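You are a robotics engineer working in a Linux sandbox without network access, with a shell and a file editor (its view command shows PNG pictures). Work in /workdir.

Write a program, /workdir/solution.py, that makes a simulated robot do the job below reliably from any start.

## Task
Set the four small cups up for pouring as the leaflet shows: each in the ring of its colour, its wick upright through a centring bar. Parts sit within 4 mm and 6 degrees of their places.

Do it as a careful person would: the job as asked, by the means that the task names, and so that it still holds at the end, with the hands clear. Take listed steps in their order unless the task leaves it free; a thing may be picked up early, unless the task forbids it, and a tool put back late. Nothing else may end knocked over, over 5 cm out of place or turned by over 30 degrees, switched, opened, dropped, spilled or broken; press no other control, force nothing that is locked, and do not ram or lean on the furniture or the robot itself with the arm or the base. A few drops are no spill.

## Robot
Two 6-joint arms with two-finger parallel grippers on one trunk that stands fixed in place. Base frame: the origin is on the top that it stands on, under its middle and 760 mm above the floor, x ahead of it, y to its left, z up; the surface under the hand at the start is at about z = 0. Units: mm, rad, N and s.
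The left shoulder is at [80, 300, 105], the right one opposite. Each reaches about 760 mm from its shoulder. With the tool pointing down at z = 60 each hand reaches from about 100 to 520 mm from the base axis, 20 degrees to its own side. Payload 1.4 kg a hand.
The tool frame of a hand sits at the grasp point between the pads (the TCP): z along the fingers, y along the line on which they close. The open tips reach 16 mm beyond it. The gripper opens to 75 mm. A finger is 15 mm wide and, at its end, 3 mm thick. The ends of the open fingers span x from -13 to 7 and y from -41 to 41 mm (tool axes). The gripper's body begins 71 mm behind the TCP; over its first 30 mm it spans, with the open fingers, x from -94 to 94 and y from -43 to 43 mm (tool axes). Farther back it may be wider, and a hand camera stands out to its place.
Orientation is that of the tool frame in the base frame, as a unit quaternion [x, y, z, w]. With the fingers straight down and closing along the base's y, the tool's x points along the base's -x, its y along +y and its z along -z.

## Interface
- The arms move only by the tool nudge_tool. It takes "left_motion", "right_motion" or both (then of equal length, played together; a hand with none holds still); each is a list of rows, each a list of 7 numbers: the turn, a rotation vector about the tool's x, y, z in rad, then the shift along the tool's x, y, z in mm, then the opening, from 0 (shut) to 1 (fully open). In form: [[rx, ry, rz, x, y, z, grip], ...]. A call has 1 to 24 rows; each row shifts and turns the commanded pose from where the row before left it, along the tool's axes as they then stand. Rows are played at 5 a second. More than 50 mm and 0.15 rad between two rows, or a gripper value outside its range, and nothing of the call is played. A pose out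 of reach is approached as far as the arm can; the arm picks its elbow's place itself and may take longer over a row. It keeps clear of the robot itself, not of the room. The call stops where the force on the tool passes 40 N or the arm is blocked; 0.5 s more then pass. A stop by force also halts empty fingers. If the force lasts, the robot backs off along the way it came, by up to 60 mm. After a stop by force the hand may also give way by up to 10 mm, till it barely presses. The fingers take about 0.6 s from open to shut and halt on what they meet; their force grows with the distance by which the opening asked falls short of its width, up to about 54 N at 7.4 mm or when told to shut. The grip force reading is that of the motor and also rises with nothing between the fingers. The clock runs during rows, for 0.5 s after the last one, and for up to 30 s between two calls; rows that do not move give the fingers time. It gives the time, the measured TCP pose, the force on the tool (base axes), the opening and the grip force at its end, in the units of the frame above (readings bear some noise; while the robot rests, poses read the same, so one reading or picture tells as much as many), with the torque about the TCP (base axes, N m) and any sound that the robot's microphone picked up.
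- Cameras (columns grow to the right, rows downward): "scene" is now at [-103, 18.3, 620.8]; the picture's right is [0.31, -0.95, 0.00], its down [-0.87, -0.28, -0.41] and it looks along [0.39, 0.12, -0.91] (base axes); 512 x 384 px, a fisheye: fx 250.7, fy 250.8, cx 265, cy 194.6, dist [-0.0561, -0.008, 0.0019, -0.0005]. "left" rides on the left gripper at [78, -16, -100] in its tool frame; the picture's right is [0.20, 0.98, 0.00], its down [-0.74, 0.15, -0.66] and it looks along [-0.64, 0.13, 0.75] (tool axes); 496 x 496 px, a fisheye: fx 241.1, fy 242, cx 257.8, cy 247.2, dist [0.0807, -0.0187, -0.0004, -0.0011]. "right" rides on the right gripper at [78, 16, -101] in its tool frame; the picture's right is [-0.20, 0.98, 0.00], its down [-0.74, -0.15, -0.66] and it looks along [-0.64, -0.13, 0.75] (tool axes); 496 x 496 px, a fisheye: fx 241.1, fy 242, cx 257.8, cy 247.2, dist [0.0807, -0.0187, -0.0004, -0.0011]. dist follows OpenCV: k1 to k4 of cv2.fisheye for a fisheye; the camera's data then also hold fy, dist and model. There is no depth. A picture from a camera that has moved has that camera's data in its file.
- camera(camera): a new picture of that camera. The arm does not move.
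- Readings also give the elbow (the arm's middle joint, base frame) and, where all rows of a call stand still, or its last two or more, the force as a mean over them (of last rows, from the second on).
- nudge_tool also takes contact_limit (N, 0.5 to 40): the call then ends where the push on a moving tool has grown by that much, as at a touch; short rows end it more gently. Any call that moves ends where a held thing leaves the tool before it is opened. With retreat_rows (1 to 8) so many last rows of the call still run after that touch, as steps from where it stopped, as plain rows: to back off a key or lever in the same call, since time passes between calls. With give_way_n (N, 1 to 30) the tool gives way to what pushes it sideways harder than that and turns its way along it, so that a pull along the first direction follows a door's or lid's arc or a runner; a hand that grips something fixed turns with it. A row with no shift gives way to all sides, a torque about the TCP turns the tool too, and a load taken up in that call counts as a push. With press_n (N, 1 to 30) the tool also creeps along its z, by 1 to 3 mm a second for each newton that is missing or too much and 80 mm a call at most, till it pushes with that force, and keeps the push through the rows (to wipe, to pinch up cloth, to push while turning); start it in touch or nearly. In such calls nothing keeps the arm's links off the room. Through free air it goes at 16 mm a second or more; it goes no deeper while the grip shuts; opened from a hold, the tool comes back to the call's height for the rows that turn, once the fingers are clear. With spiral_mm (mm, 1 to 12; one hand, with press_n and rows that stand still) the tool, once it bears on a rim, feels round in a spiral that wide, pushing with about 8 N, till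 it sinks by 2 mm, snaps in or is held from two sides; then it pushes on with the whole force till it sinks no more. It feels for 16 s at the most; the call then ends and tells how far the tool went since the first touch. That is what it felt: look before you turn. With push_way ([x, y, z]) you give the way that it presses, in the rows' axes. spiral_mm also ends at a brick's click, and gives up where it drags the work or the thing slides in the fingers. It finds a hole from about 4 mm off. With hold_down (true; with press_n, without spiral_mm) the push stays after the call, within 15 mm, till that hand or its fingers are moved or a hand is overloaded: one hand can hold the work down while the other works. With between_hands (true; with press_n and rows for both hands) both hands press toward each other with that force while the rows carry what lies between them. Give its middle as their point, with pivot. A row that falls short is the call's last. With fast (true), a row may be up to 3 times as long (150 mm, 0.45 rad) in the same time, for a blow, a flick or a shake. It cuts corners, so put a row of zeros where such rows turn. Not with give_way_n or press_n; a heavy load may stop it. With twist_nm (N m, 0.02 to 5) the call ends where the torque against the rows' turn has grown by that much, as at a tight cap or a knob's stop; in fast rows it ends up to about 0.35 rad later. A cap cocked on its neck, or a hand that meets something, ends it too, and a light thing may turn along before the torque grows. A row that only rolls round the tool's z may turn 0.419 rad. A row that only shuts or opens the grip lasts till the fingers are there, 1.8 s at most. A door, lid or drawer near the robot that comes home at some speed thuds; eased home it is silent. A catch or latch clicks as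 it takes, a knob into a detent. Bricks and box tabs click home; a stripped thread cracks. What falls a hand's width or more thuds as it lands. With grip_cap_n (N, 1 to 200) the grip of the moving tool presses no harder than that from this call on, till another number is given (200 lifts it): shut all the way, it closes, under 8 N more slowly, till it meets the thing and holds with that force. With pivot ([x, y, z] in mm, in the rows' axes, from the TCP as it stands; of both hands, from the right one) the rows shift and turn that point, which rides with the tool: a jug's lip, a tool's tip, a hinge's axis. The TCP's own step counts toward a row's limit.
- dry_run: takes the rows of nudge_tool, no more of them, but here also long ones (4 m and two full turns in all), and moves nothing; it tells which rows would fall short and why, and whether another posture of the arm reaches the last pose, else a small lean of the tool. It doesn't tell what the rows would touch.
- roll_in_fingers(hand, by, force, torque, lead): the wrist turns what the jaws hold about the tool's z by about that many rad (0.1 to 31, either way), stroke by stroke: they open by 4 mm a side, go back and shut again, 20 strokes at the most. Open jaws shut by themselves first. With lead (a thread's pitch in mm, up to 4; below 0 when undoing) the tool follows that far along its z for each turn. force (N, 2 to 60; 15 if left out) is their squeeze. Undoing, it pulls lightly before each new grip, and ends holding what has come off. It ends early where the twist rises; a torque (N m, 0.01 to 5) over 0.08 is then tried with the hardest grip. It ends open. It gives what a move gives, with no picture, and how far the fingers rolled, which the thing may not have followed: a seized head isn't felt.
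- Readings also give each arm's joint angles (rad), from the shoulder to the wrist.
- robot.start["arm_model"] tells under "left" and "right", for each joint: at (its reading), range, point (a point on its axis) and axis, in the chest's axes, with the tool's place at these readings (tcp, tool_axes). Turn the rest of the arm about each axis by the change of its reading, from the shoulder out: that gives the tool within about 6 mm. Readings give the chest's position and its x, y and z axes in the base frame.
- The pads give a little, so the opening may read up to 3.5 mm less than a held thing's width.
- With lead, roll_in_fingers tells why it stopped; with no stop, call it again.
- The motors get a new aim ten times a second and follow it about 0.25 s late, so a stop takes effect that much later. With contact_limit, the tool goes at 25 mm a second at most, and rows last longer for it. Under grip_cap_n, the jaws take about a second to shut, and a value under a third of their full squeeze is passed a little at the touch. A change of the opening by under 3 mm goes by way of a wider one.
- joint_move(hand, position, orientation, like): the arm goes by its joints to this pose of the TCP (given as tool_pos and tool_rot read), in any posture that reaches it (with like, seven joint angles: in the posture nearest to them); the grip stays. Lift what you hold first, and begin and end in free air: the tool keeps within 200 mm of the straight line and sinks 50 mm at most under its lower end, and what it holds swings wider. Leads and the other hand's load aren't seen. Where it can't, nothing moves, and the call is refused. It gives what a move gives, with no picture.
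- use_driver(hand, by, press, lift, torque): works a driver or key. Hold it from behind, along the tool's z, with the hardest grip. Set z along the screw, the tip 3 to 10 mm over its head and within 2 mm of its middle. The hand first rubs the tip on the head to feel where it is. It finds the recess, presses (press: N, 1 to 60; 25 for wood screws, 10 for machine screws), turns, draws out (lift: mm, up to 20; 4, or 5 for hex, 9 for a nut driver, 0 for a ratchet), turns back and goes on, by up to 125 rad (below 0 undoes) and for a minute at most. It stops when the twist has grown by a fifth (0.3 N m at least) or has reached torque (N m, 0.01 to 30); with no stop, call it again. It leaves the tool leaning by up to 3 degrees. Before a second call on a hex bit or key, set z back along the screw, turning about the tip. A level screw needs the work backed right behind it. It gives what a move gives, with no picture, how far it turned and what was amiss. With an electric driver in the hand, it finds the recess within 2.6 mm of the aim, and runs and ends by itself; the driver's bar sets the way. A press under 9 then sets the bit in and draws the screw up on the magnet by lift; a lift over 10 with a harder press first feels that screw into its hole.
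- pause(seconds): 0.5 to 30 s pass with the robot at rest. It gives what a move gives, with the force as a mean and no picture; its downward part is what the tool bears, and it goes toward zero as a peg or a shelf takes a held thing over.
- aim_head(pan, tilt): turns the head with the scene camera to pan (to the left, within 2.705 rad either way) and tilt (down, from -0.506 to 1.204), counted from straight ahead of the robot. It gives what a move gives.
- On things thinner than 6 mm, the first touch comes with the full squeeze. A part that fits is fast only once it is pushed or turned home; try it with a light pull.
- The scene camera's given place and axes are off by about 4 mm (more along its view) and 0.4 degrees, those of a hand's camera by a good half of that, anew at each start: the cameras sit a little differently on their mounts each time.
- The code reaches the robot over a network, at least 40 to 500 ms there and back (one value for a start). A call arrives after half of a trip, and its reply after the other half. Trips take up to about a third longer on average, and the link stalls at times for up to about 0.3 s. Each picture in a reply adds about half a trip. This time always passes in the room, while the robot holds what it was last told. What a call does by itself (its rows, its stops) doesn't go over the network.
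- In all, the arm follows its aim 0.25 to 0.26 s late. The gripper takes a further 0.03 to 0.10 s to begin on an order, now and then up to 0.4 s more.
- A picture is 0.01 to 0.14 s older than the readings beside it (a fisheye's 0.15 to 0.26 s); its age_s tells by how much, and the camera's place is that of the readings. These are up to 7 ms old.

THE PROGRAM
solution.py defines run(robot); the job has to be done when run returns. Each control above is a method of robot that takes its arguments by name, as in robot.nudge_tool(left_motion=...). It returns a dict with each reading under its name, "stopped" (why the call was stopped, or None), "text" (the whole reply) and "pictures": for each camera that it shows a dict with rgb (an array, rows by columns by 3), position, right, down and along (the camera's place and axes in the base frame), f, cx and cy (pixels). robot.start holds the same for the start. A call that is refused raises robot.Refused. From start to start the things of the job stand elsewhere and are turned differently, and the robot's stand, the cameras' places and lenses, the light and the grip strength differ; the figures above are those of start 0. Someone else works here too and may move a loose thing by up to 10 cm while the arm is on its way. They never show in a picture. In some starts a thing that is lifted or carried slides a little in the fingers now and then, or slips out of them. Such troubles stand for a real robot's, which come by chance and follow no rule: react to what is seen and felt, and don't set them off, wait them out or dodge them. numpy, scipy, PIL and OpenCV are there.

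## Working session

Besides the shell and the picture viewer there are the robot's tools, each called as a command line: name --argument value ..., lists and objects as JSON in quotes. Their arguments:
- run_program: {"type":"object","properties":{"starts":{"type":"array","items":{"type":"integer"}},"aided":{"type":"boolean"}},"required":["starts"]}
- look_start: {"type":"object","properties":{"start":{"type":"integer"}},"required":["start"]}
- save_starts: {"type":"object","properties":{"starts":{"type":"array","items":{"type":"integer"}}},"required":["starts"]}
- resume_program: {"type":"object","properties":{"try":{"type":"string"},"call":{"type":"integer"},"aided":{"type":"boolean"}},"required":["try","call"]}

Start 0 reads:
time_s: 0.0
left_tool_pos: [399.9, 292.8, 115.8]
left_tool_rot: [-0.002, 1.0, -0.009, 0.001]
left_ft_force: [-0.2, -0.6, 0.6]
left_torque: [-0.03, 0.02, 0.01]
left_width: 74.8
left_gripper_force: 0.0
left_joint angles: [0.01, 0.435, 0.0, 1.33, 1.374, 1.553, 0.016]
left_elbow: [191.1, 301.5, 346.7]
right_tool_pos: [399.3, -292.4, 122.9]
right_tool_rot: [0.003, 1.0, 0.011, -0.004]
right_ft_force: [0.9, 0.7, 0.2]
right_torque: [0.01, -0.04, -0.02]
right_width: 74.9
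right_gripper_force: 0.1
right_joint angles: [0.009, 0.445, 0.0, 1.288, 1.415, 1.548, 0.016]
right_elbow: [194.3, -296.5, 342.2]
chest position: [-0.0, -0.1, 105.1]
chest axes: [[1.0, 0.0, 0.0], [0.0, 1.0, 0.0], [0.0, 0.0, 1.0]]
head pan, tilt: [0.311, 1.152]
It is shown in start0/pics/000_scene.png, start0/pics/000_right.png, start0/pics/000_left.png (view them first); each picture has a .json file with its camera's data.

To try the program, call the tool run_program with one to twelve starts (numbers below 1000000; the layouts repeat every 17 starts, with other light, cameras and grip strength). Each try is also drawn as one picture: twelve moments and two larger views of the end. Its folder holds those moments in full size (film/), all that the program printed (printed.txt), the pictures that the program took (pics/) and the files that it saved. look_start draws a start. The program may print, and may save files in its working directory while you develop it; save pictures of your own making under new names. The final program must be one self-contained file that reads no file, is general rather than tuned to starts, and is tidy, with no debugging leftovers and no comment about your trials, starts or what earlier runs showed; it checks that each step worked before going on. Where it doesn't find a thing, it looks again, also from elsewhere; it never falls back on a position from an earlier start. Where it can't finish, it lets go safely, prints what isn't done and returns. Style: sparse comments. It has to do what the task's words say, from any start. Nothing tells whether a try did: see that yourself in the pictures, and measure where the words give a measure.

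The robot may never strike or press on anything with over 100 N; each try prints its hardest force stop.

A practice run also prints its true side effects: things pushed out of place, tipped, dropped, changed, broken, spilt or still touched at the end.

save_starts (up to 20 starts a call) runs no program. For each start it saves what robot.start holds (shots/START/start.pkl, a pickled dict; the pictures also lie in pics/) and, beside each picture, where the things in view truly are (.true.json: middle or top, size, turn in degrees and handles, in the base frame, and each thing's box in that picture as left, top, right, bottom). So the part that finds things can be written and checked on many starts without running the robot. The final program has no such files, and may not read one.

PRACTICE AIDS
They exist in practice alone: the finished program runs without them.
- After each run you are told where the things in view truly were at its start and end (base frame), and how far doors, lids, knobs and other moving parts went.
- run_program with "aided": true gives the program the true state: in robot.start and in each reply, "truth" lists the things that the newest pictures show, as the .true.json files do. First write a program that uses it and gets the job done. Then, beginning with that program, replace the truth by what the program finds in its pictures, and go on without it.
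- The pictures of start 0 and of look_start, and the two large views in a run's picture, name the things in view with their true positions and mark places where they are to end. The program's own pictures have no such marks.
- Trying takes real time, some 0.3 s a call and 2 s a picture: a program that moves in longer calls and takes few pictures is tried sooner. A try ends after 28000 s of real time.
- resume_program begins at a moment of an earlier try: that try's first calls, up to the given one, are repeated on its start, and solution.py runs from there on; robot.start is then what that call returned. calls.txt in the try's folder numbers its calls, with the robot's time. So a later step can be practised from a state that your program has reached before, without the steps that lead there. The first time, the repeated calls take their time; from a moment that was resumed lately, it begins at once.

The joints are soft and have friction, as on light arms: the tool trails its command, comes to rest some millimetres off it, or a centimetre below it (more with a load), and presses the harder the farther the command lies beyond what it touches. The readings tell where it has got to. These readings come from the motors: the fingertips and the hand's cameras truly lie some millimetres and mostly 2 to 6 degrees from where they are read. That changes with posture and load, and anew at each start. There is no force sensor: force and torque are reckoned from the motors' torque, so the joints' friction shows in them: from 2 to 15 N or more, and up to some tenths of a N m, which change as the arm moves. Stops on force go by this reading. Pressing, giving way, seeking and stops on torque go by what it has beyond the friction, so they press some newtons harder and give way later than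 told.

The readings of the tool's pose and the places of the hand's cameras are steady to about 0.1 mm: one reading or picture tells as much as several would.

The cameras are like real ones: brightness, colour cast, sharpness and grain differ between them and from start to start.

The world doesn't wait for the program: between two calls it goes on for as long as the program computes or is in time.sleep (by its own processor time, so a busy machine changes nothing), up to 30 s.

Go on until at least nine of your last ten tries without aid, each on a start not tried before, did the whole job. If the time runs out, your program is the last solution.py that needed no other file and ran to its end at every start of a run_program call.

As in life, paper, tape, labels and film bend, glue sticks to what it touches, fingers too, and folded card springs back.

```bash
cd /workdir; ls -laR . | head -50; cat start0/pics/*.json; nproc; free -g; python -V; pip list 2>/dev/null
```

```text
.:
total 16
drwxr-xr-x  4 agent agent 4096 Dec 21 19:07 .
drwxr-xr-x 22 root  root  4096 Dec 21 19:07 ..
drwxr-xr-x  2 agent agent 4096 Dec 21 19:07 pics
drwxr-xr-x  3 agent agent 4096 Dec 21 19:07 start0

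./pics:
total 8
drwxr-xr-x 2 agent agent 4096 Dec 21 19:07 .
drwxr-xr-x 4 agent agent 4096 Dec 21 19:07 ..

./start0:
total 12
drwxr-xr-x 3 agent agent 4096 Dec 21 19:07 .
drwxr-xr-x 4 agent agent 4096 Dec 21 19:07 ..
drwxr-xr-x 2 agent agent 4096 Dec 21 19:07 pics

./start0/pics:
total 936
drwxr-xr-x 2 agent agent   4096 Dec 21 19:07 .
drwxr-xr-x 3 agent agent   4096 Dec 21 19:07 ..
-rw-r--r-- 1 agent agent    272 Jan  1  1970 000_left.json
-rw-r--r-- 1 agent agent 317965 Jan  1  1970 000_left.png
-rw-r--r-- 1 agent agent    274 Jan  1  1970 000_right.json
-rw-r--r-- 1 agent agent 318497 Jan  1  1970 000_right.png
-rw-r--r-- 1 agent agent    271 Jan  1  1970 000_scene.json
-rw-r--r-- 1 agent agent 297546 Jan  1  1970 000_scene.png
{"position": [321.4, 278.1, 216.2], "right": [-0.208, 0.978, -0.0176], "down": [0.7366, 0.1684, 0.6551], "along": [0.6436, 0.1232, -0.7554], "f": 241.1, "cx": 257.8, "cy": 247.2, "fy": 242.0, "dist": [0.0807, -0.0187, -0.0004, -0.0011], "model": "fisheye", "age_s": 0.194}{"position": [321.6, -277.8, 224.0], "right": [0.2076, 0.978, 0.0197], "down": [0.7426, -0.1707, 0.6475], "along": [0.6367, -0.1198, -0.7617], "f": 241.1, "cx": 257.8, "cy": 247.2, "fy": 242.0, "dist": [0.0807, -0.0187, -0.0004, -0.0011], "model": "fisheye", "age_s": 0.197}{"position": [-103.0, 18.3, 620.8], "right": [0.3062, -0.952, 0.0], "down": [-0.8698, -0.2798, -0.4063], "along": [0.3868, 0.1244, -0.9137], "f": 250.7, "cx": 265.0, "cy": 194.6, "fy": 250.8, "dist": [-0.0561, -0.008, 0.0019, -0.0005], "model": "fisheye", "age_s": 0.189}2
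               total        used        free      shared  buff/cache   available
Mem:               3           0           3           0           0           3
Swap:              0           0           0
Python 3.13.15
```

View /workdir/start0/pics/000_scene.png

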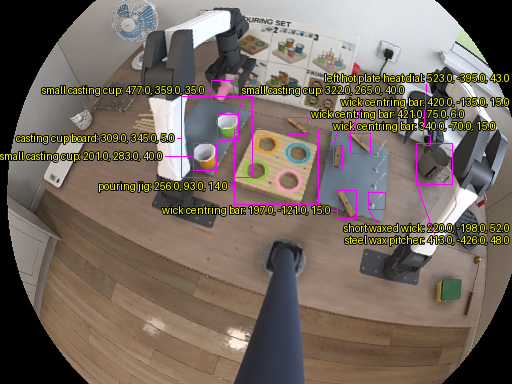

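View /workdir/start0/pics/000_right.png

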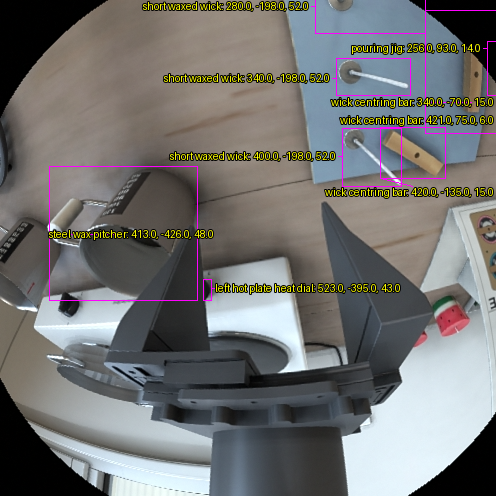

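View /workdir/start0/pics/000_left.png

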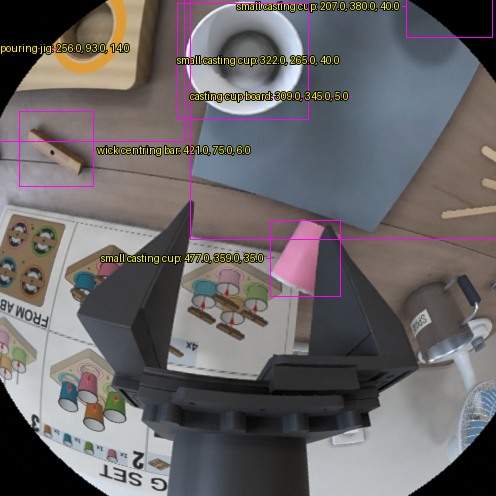

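save_starts --starts '[0,1,2,3,4,5,6,7,8,9,10,11,12,13,14,15,16]'

```text
shots/0: start.pkl, pics/000_scene.true.json, pics/000_right.true.json, pics/000_left.true.json
shots/1: start.pkl, pics/000_scene.true.json, pics/000_right.true.json, pics/000_left.true.json
shots/2: start.pkl, pics/000_scene.true.json, pics/000_right.true.json, pics/000_left.true.json
shots/3: start.pkl, pics/000_scene.true.json, pics/000_right.true.json, pics/000_left.true.json
shots/4: start.pkl, pics/000_scene.true.json, pics/000_right.true.json, pics/000_left.true.json
shots/5: start.pkl, pics/000_scene.true.json, pics/000_right.true.json, pics/000_left.true.json
shots/6: start.pkl, pics/000_scene.true.json, pics/000_right.true.json, pics/000_left.true.json
shots/7: start.pkl, pics/000_scene.true.json, pics/000_right.true.json, pics/000_left.true.json
shots/8: start.pkl, pics/000_scene.true.json, pics/000_right.true.json, pics/000_left.true.json
shots/9: start.pkl, pics/000_scene.true.json, pics/000_right.true.json, pics/000_left.true.json
shots/10: start.pkl, pics/000_scene.true.json, pics/000_right.true.json, pics/000_left.true.json
shots/11: start.pkl, pics/000_scene.true.json, pics/000_right.true.json, pics/000_left.true.json
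shots/12: start.pkl, pics/000_scene.true.json, pics/000_right.true.json, pics/000_left.true.json
shots/13: start.pkl, pics/000_scene.true.json, pics/000_right.true.json, pics/000_left.true.json
shots/14: start.pkl, pics/000_scene.true.json, pics/000_right.true.json, pics/000_left.true.json
shots/15: start.pkl, pics/000_scene.true.json, pics/000_right.true.json, pics/000_left.true.json
shots/16: start.pkl, pics/000_scene.true.json, pics/000_right.true.json, pics/000_left.true.json
```

look_start --start 1

```text
time_s: 0.0
left_tool_pos: [400.4, 292.4, 116.1]
left_tool_rot: [-0.004, 1.0, -0.008, 0.002]
left_ft_force: [0.7, 0.0, -0.2]
left_torque: [0.01, 0.02, -0.03]
left_width: 75.0
left_gripper_force: 0.1
left_joint angles: [0.012, 0.436, 0.0, 1.326, 1.375, 1.555, 0.021]
left_elbow: [193.8, 298.0, 342.4]
right_tool_pos: [401.2, -292.9, 122.7]
right_tool_rot: [0.003, 1.0, 0.008, 0.0]
right_ft_force: [-0.8, 0.3, 0.8]
right_torque: [-0.01, -0.02, -0.02]
right_width: 74.9
right_gripper_force: 0.1
right_joint angles: [0.012, 0.445, 0.0, 1.286, 1.408, 1.555, 0.016]
right_elbow: [194.2, -297.0, 343.4]
chest position: [0.1, -0.2, 104.9]
chest axes: [[1.0, 0.0, 0.0], [0.0, 1.0, 0.0], [0.0, 0.0, 1.0]]
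head pan, tilt: [-0.119, 1.185]
pictures: runs/002_start1/pics/000_scene.png, runs/002_start1/pics/000_right.png, runs/002_start1/pics/000_left.png
```

```bash
cd /workdir; ls shots/0 shots/0/pics; cat shots/0/pics/000_scene.true.json; echo; python -c "
import pickle
d=pickle.load(open('shots/0/start.pkl','rb'))
for k,v in d.items():
    if k=='pictures':
        for c,p in v.items(): print(c,{a:(b if a!='rgb' else b.shape) for a,b in p.items()})
    else: print(k,repr(v))
import cv2,scipy,numpy;print(cv2.__version__,scipy.__version__,numpy.__version__)
"; python -c "import matplotlib"; python -c "import torch"; python -c "import sklearn"; which gcc g++ cc
```

```text
shots/0:
pics
start.pkl

shots/0/pics:
000_left.json
000_left.png
000_left.true.json
000_right.json
000_right.png
000_right.true.json
000_scene.json
000_scene.png
000_scene.true.json
{"time_s": 0.0, "things": [{"name": "pouring jig", "centre": [256.0, 93.0, 14.0], "size": [190.0, 190.0, 28.0], "yaw": -91.0, "tilt": 0, "foot_top_z": [0.0, 28.0], "box": [234, 129, 318, 204]}, {"name": "small casting cup", "centre": [201.0, 283.0, 40.0], "size": [59.0, 59.0, 62.0], "yaw": 160.0, "tilt": 0, "foot_top_z": [9.0, 71.0], "box": [193, 143, 216, 170]}, {"name": "short waxed wick", "centre": [220.0, -198.0, 52.0], "size": [20.0, 20.0, 86.0], "yaw": -90.0, "tilt": 0, "foot_top_z": [9.0, 95.0], "box": [368, 192, 385, 209]}, {"name": "wick centring bar", "centre": [197.0, -121.0, 15.0], "size": [76.0, 16.0, 11.0], "yaw": -139.0, "tilt": 0, "foot_top_z": [9.0, 20.0], "box": [337, 190, 356, 218]}, {"name": "small casting cup", "centre": [207.0, 380.0, 40.0], "size": [59.0, 59.0, 62.0], "yaw": 94.0, "tilt": 0, "foot_top_z": [9.0, 71.0]}, {"name": "short waxed wick", "centre": [280.0, -198.0, 52.0], "size": [20.0, 20.0, 86.0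], "yaw": -90.0, "tilt": 0, "foot_top_z": [9.0, 95.0]}, {"name": "wick centring bar", "centre": [340.0, -70.0, 15.0], "size": [76.0, 16.0, 11.0], "yaw": -179.0, "tilt": 0, "foot_top_z": [9.0, 20.0], "box": [333, 145, 342, 169]}, {"name": "small casting cup", "centre": [322.0, 265.0, 40.0], "size": [59.0, 59.0, 62.0], "yaw": -161.0, "tilt": 0, "foot_top_z": [9.0, 71.0], "box": [217, 114, 238, 140]}, {"name": "short waxed wick", "centre": [340.0, -198.0, 52.0], "size": [20.0, 20.0, 86.0], "yaw": -90.0, "tilt": 0, "foot_top_z": [9.0, 95.0]}, {"name": "wick centring bar", "centre": [421.0, 75.0, 6.0], "size": [76.0, 16.0, 11.0], "yaw": 63.0, "tilt": 0, "foot_top_z": [0.0, 11.0], "box": [287, 117, 307, 134]}, {"name": "small casting cup", "centre": [477.0, 359.0, 35.0], "size": [59.0, 59.0, 62.0], "yaw": -140.0, "tilt": 57, "foot_top_z": [-17.0, 86.0], "box": [211, 80, 233, 101]}, {"name": "short waxed wick", "centre": [400.0, -198.0, 52.0], "size": [20.0, 20.0, 86.0], "yaw": -90.0, "tilt": 0, "foot_top_z": [9.0, 95.0]}, {"name": "wick centring bar", "centre": [420.0, -135.0, 15.0], "size": [76.0, 16.0, 11.0], "yaw": 58.0, "tilt": 0, "foot_top_z": [9.0, 20.0], "box": [350, 133, 370, 153]}, {"name": "steel wax pitcher", "centre": [413.0, -426.0, 48.0], "size": [134.0, 86.0, 95.0], "yaw": 60.0, "tilt": 0, "foot_top_z": [0.0, 95.0], "box": [416, 143, 452, 184]}, {"name": "casting cup board", "centre": [309.0, 345.0, 5.0], "size": [200.0, 260.0, 9.0], "yaw": -96.0, "tilt": 0, "foot_top_z": [0.0, 9.0], "box": [181, 96, 252, 177]}, {"name": "left hot plate heat dial", "centre": [523.0, -395.0, 43.0], "handles": [[525.0, -395.0, 43.0]], "moves": "turns", "axis": [-0.98, 0.0, 0.18], "pivot": [534.0, -395.0, 42.0], "now": 210.0, "shut_open": [210.0, 0.0], "box": [423, 135, 430, 145]}]}
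stopped None
text 'time_s: 0.0\nleft_tool_pos: [399.9, 292.8, 115.8]\nleft_tool_rot: [-0.002, 1.0, -0.009, 0.001]\nleft_ft_force: [-0.2, -0.6, 0.6]\nleft_torque: [-0.03, 0.02, 0.01]\nleft_width: 74.8\nleft_gripper_force: 0.0\nleft_joint angles: [0.01, 0.435, 0.0, 1.33, 1.374, 1.553, 0.016]\nleft_elbow: [191.1, 301.5, 346.7]\nright_tool_pos: [399.3, -292.4, 122.9]\nright_tool_rot: [0.003, 1.0, 0.011, -0.004]\nright_ft_force: [0.9, 0.7, 0.2]\nright_torque: [0.01, -0.04, -0.02]\nright_width: 74.9\nright_gripper_force: 0.1\nright_joint angles: [0.009, 0.445, 0.0, 1.288, 1.415, 1.548, 0.016]\nright_elbow: [194.3, -296.5, 342.2]\nchest position: [-0.0, -0.1, 105.1]\nchest axes: [[1.0, 0.0, 0.0], [0.0, 1.0, 0.0], [0.0, 0.0, 1.0]]\nhead pan, tilt: [0.311, 1.152]'
time_s 0.0
left_tool_pos [399.9, 292.8, 115.8]
left_tool_rot [-0.002, 1.0, -0.009, 0.001]
left_ft_force [-0.2, -0.6, 0.6]
left_torque [-0.03, 0.02, 0.01]
left_width 74.8
left_gripper_force 0.0
left_joint angles [0.01, 0.435, 0.0, 1.33, 1.374, 1.553, 0.016]
left_elbow [191.1, 301.5, 346.7]
right_tool_pos [399.3, -292.4, 122.9]
right_tool_rot [0.003, 1.0, 0.011, -0.004]
right_ft_force [0.9, 0.7, 0.2]
right_torque [0.01, -0.04, -0.02]
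right_width 74.9
right_gripper_force 0.1
right_joint angles [0.009, 0.445, 0.0, 1.288, 1.415, 1.548, 0.016]
right_elbow [194.3, -296.5, 342.2]
chest position [-0.0, -0.1, 105.1]
chest axes [[1.0, 0.0, 0.0], [0.0, 1.0, 0.0], [0.0, 0.0, 1.0]]
head pan, tilt [0.311, 1.152]
scene {'position': array([-103. ,   18.3,  620.8]), 'right': array([ 0.3062, -0.952 ,  0.    ]), 'down': array([-0.8698, -0.2798, -0.4063]), 'along': array([ 0.3868,  0.1244, -0.9137]), 'f': 250.7, 'cx': 265.0, 'cy': 194.6, 'fy': 250.8, 'dist': array([-0.0561, -0.008 ,  0.0019, -0.0005]), 'model': 'fisheye', 'age_s': 0.189, 'rgb': (384, 512, 3)}
right {'position': array([ 321.6, -277.8,  224. ]), 'right': array([0.2076, 0.978 , 0.0197]), 'down': array([ 0.7426, -0.1707,  0.6475]), 'along': array([ 0.6367, -0.1198, -0.7617]), 'f': 241.1, 'cx': 257.8, 'cy': 247.2, 'fy': 242.0, 'dist': array([ 0.0807, -0.0187, -0.0004, -0.0011]), 'model': 'fisheye', 'age_s': 0.197, 'rgb': (496, 496, 3)}
left {'position': array([321.4, 278.1, 216.2]), 'right': array([-0.208 ,  0.978 , -0.0176]), 'down': array([0.7366, 0.1684, 0.6551]), 'along': array([ 0.6436,  0.1232, -0.7554]), 'f': 241.1, 'cx': 257.8, 'cy': 247.2, 'fy': 242.0, 'dist': array([ 0.0807, -0.0187, -0.0004, -0.0011]), 'model': 'fisheye', 'age_s': 0.194, 'rgb': (496, 496, 3)}
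arm_model {'left': {'at': [0.011, 0.43459, 0.0, 1.33064, 1.37375, 1.55334, 0.01518], 'range': [[-2.58309, 3.01942], [-1.53589, 2.05949], [0.0, 0.0], [0.03491, 3.05433], [-1.53589, 1.53589], [0.03491, 3.10669], [-2.05949, 2.05949]], 'point': [[60.0, 300.0, -40.9], [80.0, 299.8, 0.0], [80.0, 299.8, 0.0], [191.1, 298.5, 239.5], [443.1, 295.8, 251.1], [482.8, 295.4, 177.2], [443.4, 295.2, 141.8]], 'axis': [[0.0, 0.0, -1.0], [0.011, 0.9999, 0.0], [0.0, 0.0, 0.0], [0.011, 0.9999, 0.0], [0.011, 0.9999, 0.0], [0.9999, -0.011, 0.0028], [-0.0026, 0.0175, 0.9998]], 'slides': [False, False, False, False, False, False, False], 'tcp': [399.7, 292.7, 10.7], 'tool_axes': [[-1.0, -0.0042, -0.0025], [-0.0042, 0.9998, -0.0175], [0.0026, -0.0175, -0.9998]]}, 'right': {'at': [0.00942, 0.44471, 0.0, 1.28893, 1.41494, 1.54881, 0.01536], 'range': [[-2.58309, 3.01942], [-1.53589, 2.05949], [0.0, 0.0], [0.03491, 3.05433], [-1.53589, 1.53589], [0.03491, 3.10669], [-2.05949, 2.05949]], 'point': [[60.0, -300.0, -40.9], [80.0, -299.8, 0.0], [80.0, -299.8, 0.0], [193.5, -298.7, 238.4], [445.0, -296.3, 257.9], [484.0, -296.0, 183.6], [444.3, -295.6, 148.6]], 'axis': [[0.0, 0.0, 1.0], [-0.0095, 1.0, 0.0], [0.0, 0.0, 0.0], [-0.0095, 1.0, 0.0], [-0.0095, 1.0, 0.0], [-0.9999, -0.0095, 0.0068], [-0.007, 0.0219, -0.9997]], 'slides': [False, False, False, False, False, False, False], 'tcp': [399.3, -292.5, 17.9], 'tool_axes': [[-1.0, 0.0058, 0.0072], [0.0059, 0.9997, 0.0218], [-0.007, 0.0219, -0.9997]]}}
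4.12.0 1.16.1 2.3.5Traceback (most recent call last):
  File "<string>", line 1, in <module>
    import matplotlib
ModuleNotFoundError: No module named 'matplotlib'
Traceback (most recent call last):
  File "<string>", line 1, in <module>
    import torch
ModuleNotFoundError: No module named 'torch'
Traceback (most recent call last):
  File "<string>", line 1, in <module>
    import sklearn
ModuleNotFoundError: No module named 'sklearn'
which: no gcc in (/usr/local/sbin:/usr/local/bin:/usr/sbin:/usr/bin:/sbin:/bin)
which: no g++ in (/usr/local/sbin:/usr/local/bin:/usr/sbin:/usr/bin:/sbin:/bin)
which: no cc in (/usr/local/sbin:/usr/local/bin:/usr/sbin:/usr/bin:/sbin:/bin)
```

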